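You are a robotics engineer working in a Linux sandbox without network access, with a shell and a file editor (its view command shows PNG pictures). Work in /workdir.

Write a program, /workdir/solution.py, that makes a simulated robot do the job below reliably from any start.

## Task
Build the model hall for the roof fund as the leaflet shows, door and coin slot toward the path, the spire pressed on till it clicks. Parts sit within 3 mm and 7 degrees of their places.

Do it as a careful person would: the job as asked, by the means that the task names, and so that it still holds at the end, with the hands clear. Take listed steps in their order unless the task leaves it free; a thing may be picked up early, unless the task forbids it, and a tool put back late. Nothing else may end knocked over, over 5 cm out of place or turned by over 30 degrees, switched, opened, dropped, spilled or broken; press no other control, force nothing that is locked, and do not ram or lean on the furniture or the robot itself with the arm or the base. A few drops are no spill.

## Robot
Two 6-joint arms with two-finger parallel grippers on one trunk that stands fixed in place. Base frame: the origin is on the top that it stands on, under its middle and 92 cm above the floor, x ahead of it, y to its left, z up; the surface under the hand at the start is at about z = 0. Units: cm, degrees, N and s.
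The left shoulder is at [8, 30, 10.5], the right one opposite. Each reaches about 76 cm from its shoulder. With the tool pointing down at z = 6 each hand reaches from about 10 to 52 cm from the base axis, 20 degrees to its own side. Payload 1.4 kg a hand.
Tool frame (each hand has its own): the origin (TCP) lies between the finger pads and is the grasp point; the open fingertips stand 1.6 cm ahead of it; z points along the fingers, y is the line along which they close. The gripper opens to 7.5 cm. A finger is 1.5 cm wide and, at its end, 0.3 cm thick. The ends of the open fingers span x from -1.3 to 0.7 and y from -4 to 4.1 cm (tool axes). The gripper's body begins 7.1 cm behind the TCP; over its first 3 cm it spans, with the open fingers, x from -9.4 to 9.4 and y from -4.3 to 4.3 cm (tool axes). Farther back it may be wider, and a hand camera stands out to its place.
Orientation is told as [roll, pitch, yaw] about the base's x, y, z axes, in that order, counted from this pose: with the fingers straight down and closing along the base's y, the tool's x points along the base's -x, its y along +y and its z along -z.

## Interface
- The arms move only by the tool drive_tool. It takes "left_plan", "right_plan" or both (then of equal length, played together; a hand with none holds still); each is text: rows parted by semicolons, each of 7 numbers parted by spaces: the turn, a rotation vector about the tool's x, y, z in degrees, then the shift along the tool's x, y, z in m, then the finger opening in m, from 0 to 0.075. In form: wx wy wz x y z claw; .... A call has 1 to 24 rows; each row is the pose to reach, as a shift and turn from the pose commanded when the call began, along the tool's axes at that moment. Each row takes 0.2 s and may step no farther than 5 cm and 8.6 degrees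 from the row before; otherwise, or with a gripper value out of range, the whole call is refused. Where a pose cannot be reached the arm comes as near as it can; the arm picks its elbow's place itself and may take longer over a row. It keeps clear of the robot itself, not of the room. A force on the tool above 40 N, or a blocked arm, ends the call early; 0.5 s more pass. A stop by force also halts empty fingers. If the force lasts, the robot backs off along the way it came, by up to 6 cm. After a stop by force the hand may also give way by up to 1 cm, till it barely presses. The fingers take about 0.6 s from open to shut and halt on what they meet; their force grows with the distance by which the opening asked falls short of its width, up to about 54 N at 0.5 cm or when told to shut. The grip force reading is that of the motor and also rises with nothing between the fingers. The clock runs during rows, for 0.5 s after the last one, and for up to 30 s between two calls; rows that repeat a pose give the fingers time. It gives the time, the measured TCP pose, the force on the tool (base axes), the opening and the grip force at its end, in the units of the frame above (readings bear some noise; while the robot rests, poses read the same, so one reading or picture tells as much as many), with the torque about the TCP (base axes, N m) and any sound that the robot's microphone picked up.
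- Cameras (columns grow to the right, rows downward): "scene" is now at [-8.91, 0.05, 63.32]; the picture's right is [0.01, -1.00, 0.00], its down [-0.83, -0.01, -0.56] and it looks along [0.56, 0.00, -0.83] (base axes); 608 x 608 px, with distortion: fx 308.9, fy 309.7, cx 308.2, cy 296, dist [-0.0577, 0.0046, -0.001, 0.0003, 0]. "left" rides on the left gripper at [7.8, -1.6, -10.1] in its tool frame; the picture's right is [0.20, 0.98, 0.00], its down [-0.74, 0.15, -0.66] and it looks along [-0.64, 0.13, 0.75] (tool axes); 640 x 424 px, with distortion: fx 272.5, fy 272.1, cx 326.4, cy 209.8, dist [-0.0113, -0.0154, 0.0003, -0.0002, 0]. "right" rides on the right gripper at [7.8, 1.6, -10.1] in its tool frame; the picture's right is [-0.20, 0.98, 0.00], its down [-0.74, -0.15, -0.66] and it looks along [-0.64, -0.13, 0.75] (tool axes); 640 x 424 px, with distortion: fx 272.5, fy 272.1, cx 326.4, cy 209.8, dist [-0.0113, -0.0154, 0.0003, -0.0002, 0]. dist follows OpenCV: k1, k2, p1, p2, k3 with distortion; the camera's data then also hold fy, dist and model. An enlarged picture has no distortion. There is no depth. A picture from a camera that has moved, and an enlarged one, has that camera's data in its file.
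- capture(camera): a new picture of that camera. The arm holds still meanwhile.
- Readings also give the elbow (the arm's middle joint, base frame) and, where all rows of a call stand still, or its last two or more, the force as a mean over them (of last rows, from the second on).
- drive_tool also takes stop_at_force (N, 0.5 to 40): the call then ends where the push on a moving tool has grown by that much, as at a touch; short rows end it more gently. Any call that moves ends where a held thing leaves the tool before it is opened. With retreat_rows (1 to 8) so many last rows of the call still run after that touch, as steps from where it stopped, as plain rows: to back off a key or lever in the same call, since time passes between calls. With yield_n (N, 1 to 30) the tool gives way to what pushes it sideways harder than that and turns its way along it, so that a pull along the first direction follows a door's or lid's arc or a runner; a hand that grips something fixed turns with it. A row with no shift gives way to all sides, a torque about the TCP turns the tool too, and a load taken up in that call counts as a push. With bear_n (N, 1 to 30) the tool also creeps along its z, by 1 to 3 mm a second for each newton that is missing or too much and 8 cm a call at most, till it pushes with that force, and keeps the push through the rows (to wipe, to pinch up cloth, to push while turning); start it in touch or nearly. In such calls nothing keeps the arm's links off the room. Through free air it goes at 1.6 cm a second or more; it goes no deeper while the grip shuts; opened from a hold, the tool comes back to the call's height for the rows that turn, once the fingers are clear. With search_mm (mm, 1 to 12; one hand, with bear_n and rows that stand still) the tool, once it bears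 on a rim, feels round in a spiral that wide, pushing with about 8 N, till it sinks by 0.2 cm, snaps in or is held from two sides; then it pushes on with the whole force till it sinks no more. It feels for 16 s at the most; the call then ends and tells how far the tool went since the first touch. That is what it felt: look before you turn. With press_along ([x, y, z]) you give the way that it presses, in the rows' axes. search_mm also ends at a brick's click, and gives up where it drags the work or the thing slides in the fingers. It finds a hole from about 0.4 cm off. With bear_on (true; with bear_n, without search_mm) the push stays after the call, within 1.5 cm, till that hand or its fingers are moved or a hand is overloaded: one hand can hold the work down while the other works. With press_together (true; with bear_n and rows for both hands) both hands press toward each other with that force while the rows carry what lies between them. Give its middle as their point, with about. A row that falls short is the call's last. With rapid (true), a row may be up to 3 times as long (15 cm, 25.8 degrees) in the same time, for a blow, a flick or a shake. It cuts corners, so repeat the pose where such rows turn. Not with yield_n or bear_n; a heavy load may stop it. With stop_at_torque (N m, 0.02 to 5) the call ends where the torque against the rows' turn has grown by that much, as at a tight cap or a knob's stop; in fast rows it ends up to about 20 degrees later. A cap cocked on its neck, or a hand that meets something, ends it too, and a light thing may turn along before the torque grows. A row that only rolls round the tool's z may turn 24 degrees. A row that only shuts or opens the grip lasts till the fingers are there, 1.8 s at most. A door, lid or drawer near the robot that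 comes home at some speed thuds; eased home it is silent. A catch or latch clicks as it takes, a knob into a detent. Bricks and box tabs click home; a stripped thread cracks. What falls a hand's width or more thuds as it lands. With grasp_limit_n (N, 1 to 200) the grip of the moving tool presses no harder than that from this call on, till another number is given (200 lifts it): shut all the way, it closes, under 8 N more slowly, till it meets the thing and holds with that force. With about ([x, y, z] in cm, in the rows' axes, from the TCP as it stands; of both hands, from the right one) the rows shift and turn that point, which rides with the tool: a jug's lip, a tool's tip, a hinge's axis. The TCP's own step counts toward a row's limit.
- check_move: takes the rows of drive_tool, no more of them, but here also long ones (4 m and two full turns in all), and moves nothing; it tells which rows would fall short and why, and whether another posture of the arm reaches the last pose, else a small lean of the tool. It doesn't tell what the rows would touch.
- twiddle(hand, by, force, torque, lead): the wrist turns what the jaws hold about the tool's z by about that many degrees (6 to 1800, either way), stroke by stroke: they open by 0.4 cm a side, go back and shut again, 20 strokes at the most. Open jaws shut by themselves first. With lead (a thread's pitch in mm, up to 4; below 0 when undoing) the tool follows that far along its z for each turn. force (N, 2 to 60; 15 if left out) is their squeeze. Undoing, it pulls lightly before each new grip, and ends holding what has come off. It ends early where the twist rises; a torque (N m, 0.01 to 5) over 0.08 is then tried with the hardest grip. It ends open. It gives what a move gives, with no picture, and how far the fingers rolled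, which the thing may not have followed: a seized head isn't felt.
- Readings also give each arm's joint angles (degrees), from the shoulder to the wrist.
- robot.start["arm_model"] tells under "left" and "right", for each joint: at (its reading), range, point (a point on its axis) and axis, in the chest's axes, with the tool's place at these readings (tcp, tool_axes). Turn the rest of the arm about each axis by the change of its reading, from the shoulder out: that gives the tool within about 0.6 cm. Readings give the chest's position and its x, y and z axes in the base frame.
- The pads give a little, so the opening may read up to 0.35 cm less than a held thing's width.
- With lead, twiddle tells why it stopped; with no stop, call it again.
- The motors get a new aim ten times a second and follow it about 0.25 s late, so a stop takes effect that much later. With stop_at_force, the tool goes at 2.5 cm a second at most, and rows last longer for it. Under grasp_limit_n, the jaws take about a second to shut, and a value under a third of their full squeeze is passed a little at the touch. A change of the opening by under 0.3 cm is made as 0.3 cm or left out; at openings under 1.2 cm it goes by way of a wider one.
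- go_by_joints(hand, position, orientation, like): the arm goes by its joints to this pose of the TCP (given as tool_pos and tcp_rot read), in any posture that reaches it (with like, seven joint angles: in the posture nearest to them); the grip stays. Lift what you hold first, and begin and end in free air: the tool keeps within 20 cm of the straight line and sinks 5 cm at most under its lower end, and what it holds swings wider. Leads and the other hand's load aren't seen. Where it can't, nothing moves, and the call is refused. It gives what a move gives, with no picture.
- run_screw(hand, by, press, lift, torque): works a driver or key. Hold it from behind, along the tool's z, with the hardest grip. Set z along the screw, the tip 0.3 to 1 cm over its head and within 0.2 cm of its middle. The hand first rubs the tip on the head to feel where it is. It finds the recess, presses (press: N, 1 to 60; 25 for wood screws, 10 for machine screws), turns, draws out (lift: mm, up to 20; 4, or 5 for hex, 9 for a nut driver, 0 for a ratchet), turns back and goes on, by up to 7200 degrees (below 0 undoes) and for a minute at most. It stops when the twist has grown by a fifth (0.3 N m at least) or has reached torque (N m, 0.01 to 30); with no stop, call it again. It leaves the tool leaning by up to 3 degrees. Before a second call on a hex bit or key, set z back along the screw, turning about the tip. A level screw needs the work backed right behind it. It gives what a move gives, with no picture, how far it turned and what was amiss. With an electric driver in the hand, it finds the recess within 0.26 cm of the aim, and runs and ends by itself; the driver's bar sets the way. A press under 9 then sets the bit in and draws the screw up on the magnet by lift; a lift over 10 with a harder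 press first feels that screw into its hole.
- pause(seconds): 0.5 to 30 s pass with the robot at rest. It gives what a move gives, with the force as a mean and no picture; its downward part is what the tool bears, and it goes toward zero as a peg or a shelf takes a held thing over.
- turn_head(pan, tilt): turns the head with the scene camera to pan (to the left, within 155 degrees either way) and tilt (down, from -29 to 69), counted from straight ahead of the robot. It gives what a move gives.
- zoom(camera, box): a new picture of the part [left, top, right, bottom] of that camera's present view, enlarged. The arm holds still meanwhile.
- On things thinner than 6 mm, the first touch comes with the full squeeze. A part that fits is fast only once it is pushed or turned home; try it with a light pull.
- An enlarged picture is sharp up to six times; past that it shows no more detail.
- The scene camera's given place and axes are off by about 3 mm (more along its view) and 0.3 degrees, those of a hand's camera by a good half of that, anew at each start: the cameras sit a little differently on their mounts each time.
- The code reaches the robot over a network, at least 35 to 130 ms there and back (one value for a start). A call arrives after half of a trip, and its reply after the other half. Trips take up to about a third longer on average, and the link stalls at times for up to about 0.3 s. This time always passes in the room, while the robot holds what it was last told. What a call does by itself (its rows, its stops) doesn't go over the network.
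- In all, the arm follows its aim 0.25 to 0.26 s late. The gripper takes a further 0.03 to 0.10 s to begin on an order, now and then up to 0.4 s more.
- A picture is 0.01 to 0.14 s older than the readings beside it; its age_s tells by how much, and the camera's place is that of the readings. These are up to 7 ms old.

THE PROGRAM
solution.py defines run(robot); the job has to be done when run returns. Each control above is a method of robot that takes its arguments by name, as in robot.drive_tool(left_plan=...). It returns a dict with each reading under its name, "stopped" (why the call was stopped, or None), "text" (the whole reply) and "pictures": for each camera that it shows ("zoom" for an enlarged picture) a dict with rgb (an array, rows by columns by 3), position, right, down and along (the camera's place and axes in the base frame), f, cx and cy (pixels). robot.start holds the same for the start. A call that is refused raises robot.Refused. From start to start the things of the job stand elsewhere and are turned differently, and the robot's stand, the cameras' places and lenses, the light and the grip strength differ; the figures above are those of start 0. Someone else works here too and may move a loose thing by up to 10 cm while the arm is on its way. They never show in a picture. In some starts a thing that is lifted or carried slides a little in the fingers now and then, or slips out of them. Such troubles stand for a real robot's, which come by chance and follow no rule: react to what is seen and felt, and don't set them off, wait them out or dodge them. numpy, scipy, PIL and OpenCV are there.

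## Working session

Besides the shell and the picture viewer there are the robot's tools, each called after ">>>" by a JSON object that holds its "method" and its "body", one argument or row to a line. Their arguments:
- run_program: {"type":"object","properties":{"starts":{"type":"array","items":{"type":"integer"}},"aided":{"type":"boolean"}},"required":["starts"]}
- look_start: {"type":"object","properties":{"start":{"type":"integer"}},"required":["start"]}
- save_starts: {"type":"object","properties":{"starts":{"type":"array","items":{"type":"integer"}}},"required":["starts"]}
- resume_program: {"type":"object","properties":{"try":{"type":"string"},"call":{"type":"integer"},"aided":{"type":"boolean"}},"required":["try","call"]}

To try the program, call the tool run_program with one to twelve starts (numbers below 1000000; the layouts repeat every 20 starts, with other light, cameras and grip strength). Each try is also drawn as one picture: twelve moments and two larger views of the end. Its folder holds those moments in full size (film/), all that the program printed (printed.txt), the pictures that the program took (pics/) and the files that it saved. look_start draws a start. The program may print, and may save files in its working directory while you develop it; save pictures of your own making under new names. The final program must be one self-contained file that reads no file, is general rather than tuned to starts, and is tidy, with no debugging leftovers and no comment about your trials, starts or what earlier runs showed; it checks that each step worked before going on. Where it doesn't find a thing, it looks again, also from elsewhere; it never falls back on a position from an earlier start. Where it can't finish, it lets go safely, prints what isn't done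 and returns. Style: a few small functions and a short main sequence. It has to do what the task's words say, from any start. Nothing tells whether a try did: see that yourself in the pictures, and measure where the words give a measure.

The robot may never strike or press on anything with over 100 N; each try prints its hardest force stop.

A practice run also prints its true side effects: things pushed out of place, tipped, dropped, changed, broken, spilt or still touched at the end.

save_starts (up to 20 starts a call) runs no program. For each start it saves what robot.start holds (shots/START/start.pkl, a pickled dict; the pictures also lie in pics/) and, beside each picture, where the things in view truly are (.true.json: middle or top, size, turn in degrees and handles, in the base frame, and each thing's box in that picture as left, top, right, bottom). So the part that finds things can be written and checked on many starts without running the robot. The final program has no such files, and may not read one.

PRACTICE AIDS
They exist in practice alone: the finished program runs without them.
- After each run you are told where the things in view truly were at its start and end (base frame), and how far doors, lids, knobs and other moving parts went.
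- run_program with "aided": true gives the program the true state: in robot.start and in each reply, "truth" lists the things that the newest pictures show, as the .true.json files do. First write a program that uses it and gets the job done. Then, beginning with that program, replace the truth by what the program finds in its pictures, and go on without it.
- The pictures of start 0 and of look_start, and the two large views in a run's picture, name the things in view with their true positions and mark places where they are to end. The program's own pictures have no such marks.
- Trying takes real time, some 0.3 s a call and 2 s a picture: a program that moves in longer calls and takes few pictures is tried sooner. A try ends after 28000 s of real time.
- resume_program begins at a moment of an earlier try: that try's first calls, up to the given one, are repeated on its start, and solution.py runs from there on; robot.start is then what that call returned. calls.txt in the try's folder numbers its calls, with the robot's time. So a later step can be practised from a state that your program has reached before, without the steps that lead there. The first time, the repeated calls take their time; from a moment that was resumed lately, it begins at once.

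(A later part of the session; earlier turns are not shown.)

```bash
cd /workdir; cat src/h_work.py src/i_place.py src/j_main.py
```

```text
# ---------------------------------------------------------------- picking

KIT = ["roof", "long wall", "door wall"] + ["short wall"] * 2 + ["post"] * 4 + ["tower", "step", "chimney", "spire", "tree", "sign"]
SEATED = np.array([0.04, 0.04, 0.5, DEG, DEG, 3 * DEG])
ON_SEAT = np.array([0.2, 0.2, 0.01, 0.2 * DEG, 0.2 * DEG, 1.5 * DEG])
BUILT_IN = np.array([0.03, 0.03, 0.01, 0.2 * DEG, 0.2 * DEG, 1 * DEG])


def take_stock(site):
    """Sees by the head camera how the roof sits within its play, and finds the parts that are not built in yet."""
    view, wide = site.survey()
    if site.on_top:
        motion, found = fit([view], site.on_top, site.standing, site.on_top[0].pose, ON_SEAT, (5, 3, 2))
        LOG.append(("roof", found, offset(site.plate.pose @ upright(HOUSE_X, 0, 7.8), motion @ site.on_top[0].pose), offset(site.on_top[0].pose, motion @ site.on_top[0].pose))) #dev
        for thing in site.on_top if found > 0.6 else []:
            thing.pose = motion @ thing.pose
    site.loose = [part for part in site.loose if not part.strayed
                  and agreement([view], [part], site.standing) > 0.55 * KINDS[part.kind].contrast]
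    kinds = list(KIT)
    for thing in site.standing[1:]:
        kinds.remove(thing.kind)
    found = find_parts(view, table_white(wide), site.board, site.ground, kinds, site.standing)
    doubtful = [part for part in found if site.holders and agreement([view], [part], site.standing + found) < 0.75 * KINDS[part.kind].contrast]
    for part in found:
        if part not in doubtful:
            site.loose.append(part)
            kinds.remove(part.kind)
    for kind in kinds if site.holders else []:
        part = find_fallen(site, wide, kind) or next((part for part in doubtful if part.kind == kind and part not in site.loose), None)
        site.loose += [part] if part else []
    LOG.append(("survey", view, [copy_of(t, t.pose) for t in site.standing])) #dev


def search(site, kind):
    """Looks for a part with the hand cameras, from both sides of the plate and in several directions."""
    for arm, (ahead, roll) in itertools.product(site.arms, ((-3, 0), (8, 70), (8, -70))):
        site.park(arm.other)
        view = site.look_down(arm, (ahead, np.sign(arm.pivots[0, 1]) * 20, 16), roll)
        if view:
            site.loose += find_parts(view, table_white(view), site.board, site.ground, [kind], site.in_view(arm))
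        if any(part.kind == kind for part in site.loose):
            return
    raise Trouble(f"no {kind} was found")


def see(site, arm, views, part):
    """Sees where a loose part is; if it doesn't show well at once, from some first guesses round about."""
    spread = ANY_WAY if part.fallen else KINDS[part.kind].standing * (1, 1, 1, 1, 1, 0.2)
    found = site.refit(arm, views, part, spread, (5, 3, 2))
    if found < 0.7:
        guesses = [frame(shift) for shift in level([(0, 0)] + circle(0, 0, 0.3, 6) + circle(0, 0, 0.8, 8), 0)]
        if part.fallen and len(edge_points(views[0], [part], site.in_view(arm))[0]) > 25:
            guesses += camera_guesses(views[0], [part], site.in_view(arm), part.middle, np.diag(2 * ANY_WAY ** 2))
        found = site.refit(arm, views, part, spread, (5, 3, 2), guesses)
    return found > 0.55 * KINDS[part.kind].contrast ** (0.5 * part.fallen)


def spot(site, arm, part, close=False):
    """Sees where the part is before the fingers; one that has fallen is sought anew if it doesn't lie as it seemed to."""
    views, planned = site.look(arm, part.outline if close else None), part.pose
    part.strayed = not see(site, arm, views, part)
    if part.strayed and part.fell:
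        site.loose.remove(part)
        site.loose += filter(None, [find_lying(site, views[0], part.kind, part.middle, site.in_view(arm)[-1:])])
    if part.strayed or norm(offset(planned, part.pose)[3:]) > 12 * DEG:
        raise Trouble(f"the {part.kind} is not where it was")


def pick(site, arm, part, grasp, width):
    rise = clear_height(part, part.pose, grasp)
    site.approach(arm, raised(part.pose @ grasp, rise), width + 1.6)
    spot(site, arm, part)
    arm.glide(raised(part.pose @ grasp, rise), pace=0.8)
    spot(site, arm, part, close=True)
    arm.glide(raised(part.pose @ grasp, 0.1), pace=0.5)
    for _ in range(3):
        spot(site, arm, part)
        miss = offset(np.eye(4), inv(arm.pose) @ part.pose @ grasp)
        LOG.append(("grasp miss", miss)) #dev
        if norm(miss[:3] / (0.25, 0.15, 0.25)) < 1:
            break
        arm.settle(arm.reach(arm.over(part.pose @ grasp, 0.6)))
        arm.dip(arm.pose[2, 3] - (part.pose @ grasp)[2, 3])
    arm.grip(0)
    if not width - 0.45 < arm.width < width + 0.45:
        raise Trouble(f"the fingers did not close on the {part.kind}")
    arm.hold = arm.first_hold = twist(miss * (1, 0, 1, 0, 1, 0), np.zeros(3)) @ inv(grasp)
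    arm.part, part.held, arm.clicked = part, True, False
    arm.rise(part.sunk + 1)


# ---------------------------------------------------------------- placing

def sight(site, arm, seat, close=False):
    """Looks at the held part and its seat; gives the part's pose at the mouth of the seat."""
    mouth, corners = raised(seat.pose(site), seat.depth), arm.part.shape.outline
    about = np.vstack([apply(arm.load, corners), apply(raised(mouth, -0.6), corners)])
    views = site.look(arm, about if close else None, seat.marks(site))
    for mate in seat.mates(site) if close else []:
        site.refit(arm, views, mate, *((ON_SEAT, (6, 4, 2)) if seat.in_holder else (BUILT_IN, (3, 2))))
    site.check_hold(arm, views)
    return raised(seat.pose(site), seat.depth)


def side_miss(arm, mouth):
    """How far the held part's foot would miss the mouth if the shoulder lowered it."""
    turn = (mouth[2, 3] - arm.load[2, 3]) / arm.forward(arm.joints)[1][2, 1]
    there = arm.forward(arm.joints + arm.error + SHOULDER * turn)[0] @ arm.hold
    foot = arm.part.foot * (KINDS[arm.part.kind].period > 1)
    LOG.append(("miss", offset(there, mouth), arm.load[2, 3] - mouth[2, 3])) #dev
    return norm((apply(there, foot) - apply(mouth, foot))[:, :2], axis=1).max()


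def line_up(site, arm, seat, bias):
    """Brings the held part over the mouth of its seat, so that the shoulder alone can put it in."""
    for _ in range(5):
        mouth = bias @ sight(site, arm, seat, close=True)
        height, miss = arm.load[2, 3] - mouth[2, 3], side_miss(arm, mouth)
        if miss < 0.07 and height < 1.5:
            break
        if miss > 0.4 or not 0.35 < height < 1.5:
            arm.settle(arm.reach(arm.over(mouth @ inv(arm.hold), 1.0)))
        for _ in range(3):
            if side_miss(arm, mouth) > 0.045:
                arm.settle(arm.trim(mouth), WRIST)
    return mouth


def enter(site, arm, seat):
    """Gets the held part's foot into its seat. A picture tells least about the way along the line of sight,
    so that is where it tries next if the foot stalls on the rim."""
    way, ray, side = min(seat.depth, 0.6), unit((arm.load - arm.pose @ arm.mount)[:3, 3] * (1, 1, 0)), 0
    for bias in (0, 0.13, -0.13, 0.26, -0.26):
        mouth = line_up(site, arm, seat, frame(ray * bias * side))
        arm.dip(arm.load[2, 3] - mouth[2, 3] + way)
        for force in (5, 8, 11):
            if mouth[2, 3] - arm.load[2, 3] < 0.7 * way:
                arm.push(force)
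                LOG.append(("pushed", force, mouth[2, 3] - arm.load[2, 3], arm.force)) #dev
        arm.relax()
        mouth = sight(site, arm, seat, close=True)
        sunk = mouth[2, 3] - arm.load[2, 3]
        LOG.append(("entered", offset(mouth, arm.load))) #dev
        if sunk > 0.7 * way - 0.1:
            return
        side = side or np.sign(sunk - 0.05)
        arm.dip(-0.9)
    raise Trouble(f"the {seat.kind} did not go into its place")


def lower(site, arm, seat):
    """Slides the held part home, with a tremor where it sticks."""
    height, stuck = arm.load[2, 3] - seat.pose(site)[2, 3], 0
    while height > 0.08 and stuck < (4 if height > 0.3 else 2 if height > 0.15 else 1):
        if stuck:
            arm.push(2 + 2 * stuck)
            arm.relax()
        else:
            arm.glide(raised(seat.pose(site), max(height - 2.2, -0.2)) @ inv(arm.hold), pace=0.2)
        site.look(arm, needed=False)
        LOG.append(("lowered", offset(seat.pose(site), arm.load), stuck)) #dev
        before, height = height, arm.load[2, 3] - seat.pose(site)[2, 3]
        stuck = stuck + 1 if height > before - 0.1 else 0
    if height > 0.6:
        raise Trouble(f"the {seat.kind} sticks on its way in")


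def press(arm):
    """Presses the held part down, harder and harder, till it clicks."""
    for force in (6, 10, 13, 16, 19, 22, 24, 26, 28, 30, 30):
        if not arm.clicked:
            arm.push(force)
            LOG.append(("pressed", arm.clicked, force, arm.force)) #dev
    arm.relax()
    if not arm.clicked:
        raise Trouble(f"the {arm.part.kind} did not click")


def release(arm, width):
    """Opens the fingers and lifts them clear of the part."""
    part, grasp = arm.part, inv(arm.hold)
    arm.relax()
    part.pose = arm.load
    arm.part, part.held, arm.sag = None, False, SAG.copy()
    arm.grip(width + 1)
    arm.rise(clear_height(part, part.pose, grasp))


def shows_seated(site, view, part, seat):
    """Whether a head camera view shows the part in its seat."""
    motion, found = fit([view], [part], site.standing, part.pose, ON_SEAT, (6, 3, 2))
    miss = offset(seat.pose(site), motion @ part.pose)
    LOG.append(("placed (head) " + seat.kind, found, miss)) #dev
    return found > 0.6 * KINDS[part.kind].contrast and norm(miss[:3]) < 0.25


def check_facing(site, part):
    """Sees whether a part that had fallen stands the right way round."""
    guesses = spins(part)
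    best = likeliest(site, site.survey()[0], guesses)
    if best is not guesses[0]:
        part.pose = best.pose
        raise Trouble(f"the {part.kind} faces the wrong way")


def check_seated(site, arm, part, seat):
    """Sees whether the part has come to rest in its seat: by the hand camera and, if that leaves doubt, by the head camera."""
    views, seen_at = site.look(arm, part.outline, seat.marks(site), needed=False), part.pose
    part.sunk = part.shape.sunk if seat.depth else 0
    if seat.in_holder or not seat.depth:
        part.strayed = not see(site, arm, views, part)
        if part.strayed:
            raise Trouble(f"the {part.kind} did not stay where it was put")
        return
    part.pose = seat.pose(site)
    shows = site.refit(arm, views, part, SEATED) > 0.55
    miss, seen_at = offset(seat.nominal(site), part.pose), part.pose if shows else seen_at
    LOG.append(("placed " + seat.kind, LOG.last[3], miss)) #dev
    part.pose = seat.pose(site)
    if arm.clicked or shows and norm(miss[:3]) < 0.25 and norm(miss[3:5]) < 2.5 * DEG:
        site.refit(arm, views, part, BUILT_IN, (5, 3, 2))
    elif not shows_seated(site, site.survey()[0], part, seat):
        part.pose = seen_at
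        raise Trouble(f"the {seat.kind} does not sit in its place")


def place(site, arm, seat, width):
    part = arm.part
    site.check_hold(arm, site.look(arm, needed=False))
    site.approach(arm, raised(seat.pose(site), seat.depth + 1) @ inv(arm.hold))
    mouth = sight(site, arm, seat)
    if arm.load[2, 3] > mouth[2, 3] + 4.5:
        arm.glide(frame(arm.pose[:3, 2] * (-1, -1, 0)) @ raised(mouth, 3) @ inv(arm.hold), pace=0.6)
        mouth = sight(site, arm, seat)
    arm.glide(arm.over(mouth @ inv(arm.hold), 1.0), pace=0.5)
    if seat.depth:
        enter(site, arm, seat)
    lower(site, arm, seat)
    if seat.base == "tower":
        press(arm)
    arm.clicked &= seat.base == "tower"
    release(arm, width)
    check_seated(site, arm, part, seat)


def withdraw(site, arm, seat):
    """Takes the held part back out of a seat that it may be in."""
    arm.relax()
    height = seat.pose(site)[2, 3] + seat.depth + 1.5 - arm.load[2, 3]
    arm.rise(np.clip(height, 0.5, seat.depth + 1.5))


def set_down(site, arm, seat, width):
    """Lowers the held part onto a seat as well as it is known to lie in the fingers, and lets go."""
    goal = seat.pose(site) @ inv(arm.hold)
    site.approach(arm, raised(goal, seat.depth + 1))
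    site.look(arm, needed=False)
    arm.glide(raised(goal, seat.depth + 1))
    site.look(arm, needed=False)
    arm.glide(goal, pace=0.2)
    release(arm, width)


def lower_to_rest(site, arm):
    """Lowers the held part straight down till it bears on something."""
    with contextlib.suppress(Trouble):
        for _ in range(25):
            if site.gaps(apply(arm.load, arm.part.shape.outline), site.standing).min() < 0.2:
                break
            arm.dip(0.8)


# ---------------------------------------------------------------- the leaflet's steps

FRONT, BACK = HOUSE_X - POST_X, HOUSE_X + POST_X
LEAFLET = [Seat("post", "plate", (x, y, 0.6), 1.4, yaw) for x, y, yaw in
           ((BACK, -POST_Y, 180), (BACK, POST_Y, -90), (FRONT, -POST_Y, 90), (FRONT, POST_Y, 0))] + [
    Seat("short wall", "plate", (HOUSE_X, POST_Y, 2), 6.6, 90),
    Seat("short wall", "plate", (HOUSE_X, -POST_Y, 2), 6.6, 90),
    Seat("long wall", "plate", (BACK, 0, 2), 6.6),
    Seat("door wall", "plate", (FRONT, 0, 2), 6.6),
    Seat("step", "plate", (-3.05, 0, 1.5), 0.5),
    Seat("roof", "plate", (HOUSE_X, 0, 7.8), 0.8),
    Seat("chimney", "roof", (2.6, -5.2, 4.2), 1.0),
    Seat("tower", "roof", (0, 0, 5.39), 1.0),
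    Seat("spire", "tower", (0, 0, 3.8), 1.0),
    Seat("sign", "plate", (-5.6, -6.6, 0.5), 1.5),
    Seat("tree", "plate", (-5.6, 6.6, 0.5), 1.5)]


def transfer(site, part, arm, grasp, width, seat):
    """Takes a part to a seat. If it won't go in at three tries, it is put back."""
    site.park(arm.other)
    site.failed.append((part.kind, arm, grasp))
    pick(site, arm, part, grasp, width)
    origin = present_seat(site, part)
    left = seat if seat.in_grooves and norm(part.pose[:2, 3] - seat.pose(site)[:2, 3]) < 1 else None
    for attempt, goal in [(place, seat)] * 3 + [(place, origin)] * 2 + [(set_down, origin)] * 2:
        try:
            if left:
                withdraw(site, arm, left)
            attempt(site, arm, goal, width)
            break
        except Trouble as trouble:
            LOG.append(("trouble", "held: " + str(trouble))) #dev
            if not arm.still_holds():
                raise
            print("Trying anew:", trouble)
            left = goal
    if goal is origin:
        raise Trouble(f"the {part.kind} was put back")
    site.failed.pop()


def fit_in(site, seat):
    if not any(part.kind == seat.kind for part in site.loose):
        search(site, seat.kind)
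    for _ in range(6):
        if any(part.fell for part in site.loose):
            site.park(*site.arms)
        part, *way, goal = best_move(site, seat)
        transfer(site, part, *way, goal)
        if goal.place == seat.place and (goal.yaw - seat.yaw) % KINDS[seat.kind].period == 0:
            if part.fell:
                check_facing(site, part)
            site.loose.remove(part)
            site.built.append(part)
            return
    raise Trouble(f"the {seat.kind} did not get to its place")


def clear_hands(site):
    """Lets go, with a held part lowered till it rests, and gets the hands up from the work."""
    for arm in site.arms:
        if arm.still_holds():
            lower_to_rest(site, arm)
            release(arm, arm.width)
        elif norm(arm.joints - PARKED) > 10 * DEG:
            arm.grip(max(arm.opening, arm.width + 1))
            arm.rise(2)


def build(site, seat, afresh):
    """Builds one part in. After a mishap it clears the hands, looks at the board anew and tries again."""
    for _ in range(6):
        try:
            if afresh or any(part.strayed for part in site.loose):
                clear_hands(site)
                take_stock(site)
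            return fit_in(site, seat)
        except Trouble as trouble:
            print("Trying anew:", trouble)
            LOG.append(("trouble", str(trouble))) #dev
            afresh = True
    raise Trouble(f"the {seat.kind} could not be built in")


def begin(site):
    for arm in site.arms:
        for joints in (arm.joints - SHOULDER * 20 * DEG, PARKED):
            if not arm.anchor(joints):
                arm.drive([joints])
    site.find_plate()
    take_stock(site)
    site.holders = [Holder(part) for part in site.standing if part.kind in SLOTS]
    for arm in site.arms:
        site.calibrate(arm)


def inspect(site):
    """A last look at the hall; tells what is not in its place."""
    take_stock(site) #dev
    view = site.survey()[0]
    amiss = [part.kind for part, seat in zip(site.built[1:], LEAFLET)
             if len(edge_points(view, [part], site.built)[0]) > 60 and not shows_seated(site, view, part, seat)]
    print("Not seen in its place: " + ", ".join(amiss) if amiss else "The hall is built.")


def run(robot):
    site = Site(robot)
    try:
        begin(site)
        for before, seat in zip(LEAFLET[:1] + LEAFLET, LEAFLET):
            LOG.append(("step", LEAFLET.index(seat), max(a.reply["t"] for a in site.arms), time.process_time())) #dev
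            if dev_skip(site, seat): continue #dev
            build(site, seat, afresh=seat.base != before.base)
        inspect(site)
    except Trouble as trouble:
        missing = [seat.kind for seat in LEAFLET[len(site.built[1:]):]]
        print(f"Given up: {trouble}. Not built in: {', '.join(missing) or 'nothing'}.")
        with contextlib.suppress(Trouble):
            clear_hands(site)
```

```bash
cd /workdir; cat src/g_site.py src/g_uplan.py
```

```text
# ---------------------------------------------------------------- the work place

IN_FINGERS = np.array([0.3, 0.1, 0.3, 0.8 * DEG, 4 * DEG, 0.4 * DEG])


def hand_points(arm, opening):
    """Points on the fingers, the gripper's body, the wrist and the camera, in the tool's frame."""
    points = []
    for z in np.linspace(1.7, -6.8, 18):
        far, near, thick = (np.interp(z, FINGER[:, 0], column) for column in FINGER.T[1:])
        points += [(x, side * (opening / 2 + y), z) for x in np.linspace(far, near, 6) for side in (-1, 1) for y in (0, thick)]
    points += itertools.product(np.linspace(-9.3, 1.8, 8), np.linspace(-5.5, 5.5, 9), (-6.8, -10))
    points += [point for z in (-13, -16, -20) for point in level(circle(-3.5, 0, 4.5, 12), z)]
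    points += [arm.mount[:3, 3] + corner for corner in itertools.product((-1.4, 0, 1.4), repeat=3)]
    return np.vstack([points, np.linspace(arm.mount[:3, 3], (3, 0, -13), 6)])


def trust_depth(motion, part, eye):
    """The motion, with no more of it along the line of sight than goes with a slide that shows across it."""
    middle = part.outline.mean(0)
    ray, shift = unit(middle - eye), apply(motion, middle) - middle
    slide = norm(np.cross(shift, ray)) + 2 * norm(offset(np.eye(4), motion)[3:])
    allowed = 0.06 + 2 * max(slide - 0.2, 0)
    return frame(ray * (np.clip(shift @ ray, -allowed, allowed) - shift @ ray)) @ motion


class Site:
    """The arms, the board, and every part as it was last seen."""

    def __init__(self, robot):
        self.robot, self.arms = robot, [Arm(robot, side) for side in ("left", "right")]
        self.arms[0].other, self.arms[1].other = self.arms[::-1]
        self.plate, self.loose, self.built, self.holders = None, [], [], []
        self.board, self.ground, self.first_view, self.failed = None, 0.0, None, []

    @property
    def standing(self):
        return [thing for thing in self.built + self.loose if not thing.held]

    @property
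    def on_top(self):
        """The roof and what is built on it."""
        return [thing for thing in self.built if thing.kind in ("roof", "chimney", "tower", "spire")]

    def beyond(self, points):
        """How far the points are beyond the board's near edge, its two sides and its far edge."""
        outward = unit(self.board + np.roll(self.board, 1, axis=0) - 2 * self.board.mean(0))
        return (points[:, :2] @ outward.T - (self.board * outward).sum(1))[:, outward[:, 0].argsort()]

    def floor_gap(self, points):
        """How far the points are from the counter, the board and the holders."""
        height = points[:, 2] - self.ground
        floor = np.minimum(np.maximum(self.beyond(points).max(1), height), height + BOARD)
        return min([floor.min()] + [holder.gap(points) for holder in self.holders if height.min() < 3])

    def gaps(self, points, things):
        """How far the points are from each thing, from the leaflet, from what stands beside the board
        (there is room only round a part that has rolled there), and from the floor."""
        beyond, height = self.beyond(points), points[:, 2] - self.ground
        rolled = [part.middle for part in self.loose if part.fallen and not part.held]
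        clutter = np.min([norm((points - place)[:, :2], axis=1) - 8 for place in rolled] + [np.full(len(points), 9)], axis=0)
        return np.array([thing.gap(points) for thing in things] + [
            (0.5 * height - 0.87 * beyond[:, 3]).min(), np.maximum(2 - beyond[:, 1:3].max(1), height - clutter).min(),
            self.floor_gap(points)])

    def headroom(self, arm, points, joints, gap, floor=0.0):
        """The lift of the shoulder from which on the points of the hand keep this gap from everything and stay above the floor."""
        for lift in np.arange(40, -1, -2) * DEG:
            lifted = apply(arm.forward(joints - SHOULDER * lift)[0], points)
            near = [thing for thing in self.standing if thing.outline[:, 2].max() > lifted[:, 2].min() - gap]
            if lifted[:, 2].min() < self.ground + floor or self.gaps(lifted, near).min() < gap:
                return lift + 2 * DEG
        return 0.0

    def swing(self, arm, joints, opening=None, short=0.0):
        """Takes the hand over everything to these joint angles; its shoulder stops short, the more where room is scarce."""
        points, start = hand_points(arm, min(max(arm.width, opening or 0), 7.5)), arm.joints
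        if arm.part:
            points = np.vstack([points, apply(arm.hold, arm.part.shape.outline)])
        arm.error = np.zeros(6)
        lifts = np.array([self.headroom(arm, points, one, 2.5, 8) for one in np.linspace(start, joints, 15)])
        lifts = np.max([np.r_[lifts[1:], 0], lifts, np.r_[0, lifts[:-1]]], axis=0)
        path = list(np.linspace(start, joints, 15) - np.outer(lifts + PLAY[1], SHOULDER))
        end = joints - SAG - SHOULDER * max(short, self.headroom(arm, points, joints, 1.1))
        arm.drive([path[0]] * 2)
        arm.drive(path[1:] + [path[-1], end, end], opening)

    def approach(self, arm, goal, opening=None):
        """Swings to a pose a little above and behind the goal."""
        for back in (2, 0):
            joints = arm.posture(frame(goal[:3, 2] * (-back, -back, 0)) @ goal)
            if joints is not None and arm.margin(joints) > 0:
                return self.swing(arm, joints, opening, 4 * DEG)
        raise Trouble("a pose is out of reach")

    def park(self, *arms):
        for arm in arms:
            if norm(arm.joints - PARKED) > 10 * DEG:
                self.swing(arm, PARKED)
                arm.anchor(PARKED)

    def marks(self):
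        return [thing for thing in self.standing if not thing.strayed]

    def locate(self, arm, view):
        """Tells from a picture of the hand camera where the hand truly is; False if the picture is not as it should be.
        A loose part that is missing where it stood is marked, and no longer gone by."""
        for _ in range(2):
            guess, arm.error = arm.pose, np.zeros(6)
            view.pose, others = arm.pose @ arm.mount, self.in_view(arm)
            motion, found = register(view, self.marks(), others, arm.pose[:3, 3], arm.doubt(), arm.pose @ inv(guess))
            arm.believe(inv(motion) @ arm.pose)
            view.pose, others = arm.pose @ arm.mount, self.in_view(arm)
            LOG.append(("located", found, offset(np.eye(4), inv(arm.pose) @ motion @ arm.pose), np.sqrt(np.diag(arm.doubt())))) #dev
            gone = [part for part in self.loose if 0.4 < found < 0.85 and part in self.marks()
                    and len(edge_points(view, [part], others)[0]) > 25 and agreement([view], [part], others) < 0.25]
            if len(gone) != 1:
                break
            gone[0].strayed = True
            LOG.append(("strayed " + gone[0].kind, found)) #dev
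        self.found = found #dev
        if found > 0.7:
            arm.learn(arm.pose, certainty(view, self.marks(), others, arm.pose[:3, 3]))
        elif found < 0.55:
            arm.error = np.zeros(6)
        return found >= 0.55 or len(edge_points(view, self.marks(), others)[0]) < 40

    def look(self, arm, about=None, marks=None, needed=True):
        """Pictures of the hand camera, which also tell where the hand truly is: a wide one, and one enlarged about some points."""
        wide = View(self.robot.capture(camera=arm.side)["pictures"][arm.side])
        views, located = [wide], self.locate(arm, wide)
        found = self.found #dev
        wide.pose = arm.pose @ arm.mount
        if about is not None and located:
            pixels = np.clip(wide.project(about), 0, wide.size)
            half = wide.size / 2 * np.clip(((np.ptp(pixels, axis=0) + 24) / wide.size).max(), 0.25, 0.8)
            middle = np.clip((pixels.min(0) + pixels.max(0)) / 2, half, wide.size - half)
            box = [int(value) for value in np.r_[middle - half, middle + half]]
            views.append(View(self.robot.zoom(camera=arm.side, box=box)["pictures"]["zoom"]))
            views[1].pose = wide.pose
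            motion, found = fit(views, marks or self.marks(), self.in_view(arm), frame(arm.pose[:3, 3]), arm.doubt(), (4, 2),
                                expected=arm.pose @ inv(arm.forward(arm.joints)[0]))
            if found > 0.5:
                arm.believe(inv(motion) @ arm.pose)
        for view in views:
            view.pose = arm.pose @ arm.mount
            LOG.append(("look", arm.side, view, [copy_of(t, t.pose) for t in self.in_view(arm)], found, arm.joints, arm.error, arm.pose)) #dev
        if needed and not located:
            raise Trouble("the hand camera does not show what it should")
        return views

    def look_down(self, arm, shift, roll):
        """A view of the hand camera from a place that lies so far from the plate, or None if the arm can't get there."""
        place = self.plate.pose[:3, 3] + shift
        heading = np.arctan2(*(place - arm.pivots[0])[1::-1]) / DEG
        joints = arm.posture(frame(place, tool_turn(heading, 16) @ rot((0, 0, roll * DEG))))
        if joints is None or arm.margin(joints) < 2:
            return None
        self.swing(arm, joints)
        return self.look(arm, needed=False)[0]

    def calibrate(self, arm):
        """Looks at the board from some places and turned in some ways, to learn how the arm's readings are off."""
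        toward = unit((self.plate.pose[:3, 3] - arm.pivots[0]) * (1, 1, 0))
        across = np.cross((0, 0, 1), toward)
        for ahead, aside, roll in ((-7, 0, 0), (-3, 8, 60), (-12, -6, -60), (6, 0, 100)):
            self.look_down(arm, ahead * toward + aside * across + (0, 0, 16), roll)
        self.park(arm)
        if not arm.sightings:
            raise Trouble(f"the {arm.side} hand camera does not show the board")

    def in_view(self, arm):
        """All that the hand camera may show, with the hand and what it holds at their present places."""
        hand = Thing("hand", finger_shape(arm.width, 0.15), arm.pose)
        hand.held = True
        if arm.part:
            arm.part.pose = arm.load
        return self.built + self.loose + [hand]

    def refit(self, arm, views, thing, spread, reaches=(8, 4, 2), guesses=(np.eye(4),)):
        """Moves a standing thing to where the views show it; gives the share of its edges that were found."""
        results = [fit(views, [thing], self.in_view(arm), thing.pose, spread, reaches, guess) for guess in guesses]
        motion, found = max(results, key=lambda result: result[1])
        LOG.append(("refit", thing.kind, motion @ thing.pose, found, offset(thing.pose, motion @ thing.pose))) #dev
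        if found > 0.45 * KINDS[thing.kind].contrast:
            thing.pose = motion @ thing.pose
        return found

    def check_hold(self, arm, views):
        """Sees how the part lies in the fingers, which keep it square but may let it slide."""
        others, tool = [thing for thing in self.in_view(arm) if thing is not arm.part], arm.pose
        first = copy_of(arm.part, tool @ arm.first_hold)
        refine = lambda guess: fit(views, [first], others, tool, IN_FINGERS, (4, 3, 2), guess)
        motion, found = refine(arm.load @ inv(first.pose))
        if found < 0.8:
            results = [refine(guess) for guess in slide_guesses(views[0], first, others, tool)]
            motion, found = max(results + [(motion, found + 0.03)], key=lambda result: result[1])
        LOG.append(("refit", "held " + first.kind, motion @ first.pose, found, offset(np.eye(4), inv(tool) @ motion @ tool))) #dev
        if found < 0.45 * KINDS[first.kind].contrast ** 0.5:
            raise Trouble(f"the {first.kind} is not seen in the fingers")
        arm.hold = inv(tool) @ trust_depth(motion, first, views[0].pose[:3, 3]) @ first.pose

    def enlarged(self, wide):
        """An enlarged head camera view of the whole board."""
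        pixels = wide.project(level(self.board, self.ground) + level(self.board, self.ground + 6))
        low, high = np.clip(pixels.min(0), 0, None), np.minimum(pixels.max(0), wide.size)
        side = int(max(high[1] - low[1], (high[0] - low[0]) / 3) + 8)
        corners = np.clip([(x, (low[1] + high[1] - side) / 2) for x in np.linspace(low[0], high[0] - side, 3)], 0, wide.size - side)
        return View(stitch([self.robot.zoom(camera="scene", box=[x, y, x + side, y + side])["pictures"]["zoom"]
                            for x, y in corners.astype(int).tolist()]))

    def find_plate(self):
        """Finds the base plate and the board that it lies on, turning the head till they show."""
        for pan, tilt in ((0, 55), (25, 55), (-25, 55), (0, 40), (0, 68)):
            self.robot.turn_head(pan=pan, tilt=tilt)
            wide = View(self.robot.capture(camera="scene")["pictures"]["scene"])
            white = table_white(wide)
            results = candidates(wide, edge_maps(wide, 1.3), colour_mask(wide, white, "lawn"), "plate", 2.0, [], 3)
            if results and results[0][0] > 0.5:
                self.plate = plate = results[0][1]
                self.board = board_outline(wide, white, plate)
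                spread = [1, 1, 1, 1e-4, 1e-4, 5 * DEG]
                plate.pose = fit([self.enlarged(wide)], [plate], [], plate.pose, spread, (10, 5, 2))[0] @ plate.pose
                self.built, self.ground = [plate], plate.pose[2, 3]
                return
        raise Trouble("the base plate was not found")

    def survey(self):
        """An enlarged head camera view of the board, with the arms out of the way, and the wide view."""
        self.park(*self.arms)
        wide = View(self.robot.capture(camera="scene")["pictures"]["scene"])
        view = self.enlarged(wide)
        shift = fit([view], [self.plate], self.built, self.plate.pose, [0.2, 0.2, 1e-3, 1e-4, 1e-4, DEG], (6, 3, 2))[0]
        view.pose = inv(shift) @ view.pose
        wide.pose, self.first_view = view.pose, self.first_view or wide
        LOG.append(("plate shift", offset(self.plate.pose, shift @ self.plate.pose))) #dev
        return view, wide


# ---------------------------------------------------------------- seats, and the choice of hand and grasp

class Seat:
    """A place for a kind of part on its base, which is a holder or the kind of a built part.
    depth is the way from the first touch to home, and tip the part's pose there if it doesn't stand upright."""

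    def __init__(self, kind, base, place, depth, yaw=0, tip=np.eye(4)):
        self.kind, self.base, self.place, self.depth, self.yaw, self.tip = kind, base, place, depth, yaw, tip
        self.in_grooves, self.in_holder = kind.endswith("wall") and depth > 3, isinstance(base, Thing)

    def turned(self, angle):
        return Seat(self.kind, self.base, self.place, self.depth, self.yaw + angle, self.tip)

    def alike(self):
        return [self.turned(angle) for angle in range(0, 360, max(KINDS[self.kind].period, 30))]

    def nominal(self, site):
        base = self.base if self.in_holder else next(thing for thing in site.built if thing.kind == self.base)
        return base.pose @ upright(*self.place, self.yaw) @ self.tip

    def mates(self, site):
        """The things that guide the part, but for the plate."""
        if self.in_grooves:
            posts = [thing for thing in site.built if thing.kind == "post"]
            return sorted(posts, key=lambda post: norm(post.pose[:2, 3] - self.nominal(site)[:2, 3]))[:2]
        return [self.base] if self.in_holder else [thing for thing in site.built[1:] if thing.kind == self.base]

    def marks(self, site):
        """The parts to go by: those on the roof for a seat up there, else those below it."""
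        if self.kind == "roof" or self.in_holder:
            return site.marks()
        return [thing for thing in site.built if (thing in site.on_top) == (self.base != "plate")]

    def pose(self, site):
        pose = self.nominal(site)
        if self.in_grooves:
            one, other = (apply(inv(pose) @ post.pose, (0, 0, 8)) for post in self.mates(site))
            pose = pose @ upright(*(one + other)[:2] / 2, 0, -(one[0] - other[0]) / (one[1] - other[1]) / DEG)
        return pose


def present_seat(site, part):
    """The place where a loose part is, as a seat to put it back in."""
    return Seat(part.kind, "plate", (0, 0, 0), part.sunk, tip=inv(site.plate.pose) @ part.pose)


def resting(shape, turn):
    """The pose of a shape that is turned so and rests on the origin."""
    lowest = (shape.outline @ turn[2]).min()
    return frame(-np.r_[(turn @ shape.middle)[:2], lowest], turn)


def holder_seats(site, part):
    """The ways in which the part goes into the empty holders that are made for its like."""
    empty = [holder for holder in site.holders if SLOTS[holder.holds] == SLOTS.get(part.kind)
             and all(other.gap(holder.middle[None]) > 0.5 for other in site.standing if other is not part)]
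    return [Seat(part.kind, holder, (0, 0, 0), SLOTS[part.kind][2], yaw)
            for holder in empty for yaw in range(0, 360, 180 if part.kind.endswith("wall") else 90)]


def free_places(site, part):
    """Some places, on the plate or on the board, where there is room to lay the part down."""
    others, places = [thing for thing in site.standing if thing is not part], []
    radius = norm(part.shape.size) / 2 + 0.2
    disc = np.array(level([(0, 0)] + circle(0, 0, radius / 2, 8) + circle(0, 0, radius, 16), 0))
    (near, right), (far, left) = site.board.min(0), site.board.max(0)
    for x, y in itertools.product(np.arange(near, far, 1.5), np.arange(right, left, 1.5)):
        points = disc + (x, y, site.plate.middle[2])
        points[:, 2] = site.ground + 2 * (site.plate.shape.distances(apply(inv(site.plate.pose), points)) < 0)
        if not np.ptp(points[:, 2]) and site.beyond(points).max() < 0 and site.gaps(points + (0, 0, 0.3), others).min() > 0.25:
            room = min([norm((other.outline - points[0])[:, :2], axis=1).min() for other in others[1:]] + [12])
            places.append((room - 0.3 * min(abs(norm(points[0] - arm.pivots[0]) - 32) for arm in site.arms), points[0]))
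    chosen = []
    for _, place in sorted(places, key=lambda one: -one[0]):
        chosen += [place] if all(norm(place - other) > 7 for other in chosen) else []
    return chosen[:8]


def stops(site, part, seat):
    """Where the part may be set down on the way to its seat, to be taken anew, as (toll, seat)."""
    near = [seat.turned(angle) for angle in (90, 180, 270) if part.kind in ("post", "sign")]
    near += [Seat("step", "plate", (-6.2, 0, 2), 0, yaw) for yaw in (0, 90, -90) if part.kind == "step"]
    far = holder_seats(site, part)
    if part.fallen and not part.sunk:
        tips = [resting(part.shape, laid_flat(part).pose[:3, :3])] + [np.eye(4)] * (not part.shape.sunk)
        far += [Seat(part.kind, "plate", tuple(apply(inv(site.plate.pose), place)), 0, yaw, tip)
                for place in free_places(site, part) for tip in tips for yaw in range(0, 360, 30)]
    return [(7, stop) for stop in near] + [(10, stop) for stop in far]


def grasps(part):
    """The tool's poses on the part, with the widths; where the part would have to lie, the fingertips keep off its underside."""
    kind, found = KINDS[part.kind], []
    lying = [side * lean for lean in range(44, 135, 5) for side in (-1, 1)]
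    for ways, leans in ((kind.usual, range(-24, 49, 4)), ((kind.usual + kind.spare) * part.fell, lying)):
        for (axes, width, pad), lean in itertools.product(ways, leans):
            turn, under = axes @ tool_turn(0, lean), axes[:, 0] * np.sign(lean) * (leans is lying)
            grasp = frame(pad - 0.7 * turn[:, 2], turn)
            too_deep = (apply(grasp, [(0.62, 0, 1.7), (-0.6, 0, 1.7)]) @ under).max() - (part.shape.outline @ under).max() + 0.05
            found.append((frame(-under * max(too_deep, 0)) @ grasp, width))
    return found


def clear_height(part, place, grasp):
    """How far the hand has to rise to get its fingertips off the part at this place."""
    return apply(place, part.shape.outline)[:, 2].max() - apply(place @ grasp, (0, 0, 1.7))[2] + 0.6


def leans(places, grasp_frames):
    """How far the tool leans away from its camera, and to the side, at each place and in each grasp."""
    x, y, z = np.einsum("pi,gij->jpg", np.array(places)[:, 2, :3], np.array(grasp_frames)[:, :3, :3])
    return np.arctan2(-x, -z) / DEG, np.arcsin(np.clip(y, -1, 1)) / DEG


def stance_cost(site, arm, part, place, depth, grasp, opening, reserve):
    """How awkward it is to hold the part at this place and rise from it; infinite where it can't be done.
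    With reserve, room is left for a part that has been set down a little off."""
    pose, others = place @ grasp, [thing for thing in site.standing if thing is not part]
    rise, margin, postures = max(clear_height(part, place, grasp), depth + 1), np.inf, []
    for height in (rise, 0):
        postures.append(arm.posture(raised(pose, height)))
        margin = -1 if postures[-1] is None else min(margin, arm.margin(postures[-1]), postures[-1][2] / DEG - 28)
        if margin < 4 + 4 * reserve or norm(((pose @ arm.mount)[:3, 3] - arm.pivots[1])[:2]) < 9:
            return np.inf
    hand = hand_points(arm, min(opening, 7.5))
    fingers, body = (np.vstack([apply(raised(pose, height), points) for height in np.linspace(0, rise, 4)])
                     for points in (hand[hand[:, 2] > -6.7], hand[hand[:, 2] <= -6.7]))
    gaps = site.gaps(fingers, others)
    gaps[-1] += 0.4 * part.fell  # the fingertips may graze the floor
    gaps = np.minimum(gaps, site.gaps(body, others) - 0.8)
    crowded = min(norm(body[:, :2] - axis[:2], axis=1).min() for axis in (np.zeros(3), arm.pivots[0], arm.other.pivots[0])) < 13.5
    if gaps.min() < 0.05 + 0.2 * reserve or part.fell and crowded and (reserve or not arm.keeps_clear(*postures)):
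        return np.inf
    unseen = hidden(apply(raised(place, 1), part.shape.outline), (raised(pose, 1) @ arm.mount)[:3, 3], others).mean()
    return np.exp(-gaps / 0.6).sum() + 2 / margin + 4 * unseen + norm(pose[:2, 3] - arm.pivots[0, :2]) / 60


class Ways:
    """The seats that a part may pass on the way to its own, and the grasps that lead from one to another."""

    def __init__(self, site, part, seat):
        self.site, self.part = site, part
        self.tolls, self.seats = zip((0, present_seat(site, part)), *[(0, goal) for goal in seat.alike()], *stops(site, part, seat))
        self.holds = [(arm, grasp, width) for arm in site.arms for grasp, width in grasps(part)]
        self.places = [one.pose(site) for one in self.seats]
        lean, tilt = leans(self.places, [hold[1] for hold in self.holds])
        self.least = np.where((-50 < lean) & (lean < 62) & (np.abs(tilt) < 40), 0.6 + ((lean - 12) ** 2 + tilt ** 2) / 1250, np.inf)
        self.blind = (lean < -33) & [[one.depth > 0] for one in self.seats]  # the camera would be too low to see a socket
        self.doubts = [sum(np.exp(-norm(offset(tried, grasp)[3:]) / (10 * DEG)) for kind, hand, tried in site.failed
                           if (kind, hand) == (part.kind, arm)) for arm, grasp, _ in self.holds]

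    def steps(self, holding, n, k):
        """The least costs of putting down the part held in grasp k, or else of taking it up from seat n, as (cost, n, k)."""
        if holding:
            return [(self.least[m, k] + self.tolls[m], m, k) for m in np.flatnonzero((self.least[:, k] < np.inf) & ~self.blind[:, k])]
        return [(self.least[n, j] + self.doubts[j], n, j) for j in np.flatnonzero(self.least[n] < np.inf)]

    def surcharge(self, holding, n, k):
        arm, grasp, width = self.holds[k]
        seat, opening = self.seats[n], width + (1.6 if holding else 1)
        return stance_cost(self.site, arm, self.part, self.places[n], seat.depth, grasp, opening, holding and n and self.part.fell) - 0.6


def best_move(site, seat):
    """The first move (part, arm, grasp, width, seat) on the cheapest way of any fitting part to the seat.

    The search goes from seats to grasps and from grasps to seats; a stance is weighed in full only when its turn has come."""
    ways = [Ways(site, part, seat) for part in site.loose if part.kind == seat.kind]
    queue, done = [(0.0, True, p, False, 0, 0, ()) for p in range(len(ways))], set()
    while queue and queue[0][0] < np.inf:
        cost, weighed, p, holding, n, k, first = heapq.heappop(queue)
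        if (p, holding, k if holding else n) in done:
            continue
        if not weighed:
            heapq.heappush(queue, (cost + ways[p].surcharge(holding, n, k), True, p, holding, n, k, first))
        elif first and not holding and not ways[p].tolls[n]:
            LOG.append(("plan", cost, (seat.kind, ways[p].holds[first[1]][0].side) + ways[p].holds[first[1]][1:] + (ways[p].places[first[0]],))) #dev
            return ways[p].part, *ways[p].holds[first[1]], ways[p].seats[first[0]]
        else:
            done.add((p, holding, k if holding else n))
            for more, n, k in ways[p].steps(holding, n, k):
                heapq.heappush(queue, (cost + more, False, p, not holding, n, k, first or (n, k) * holding))
    raise Trouble(f"no way was found to bring the {seat.kind} to its place")
```

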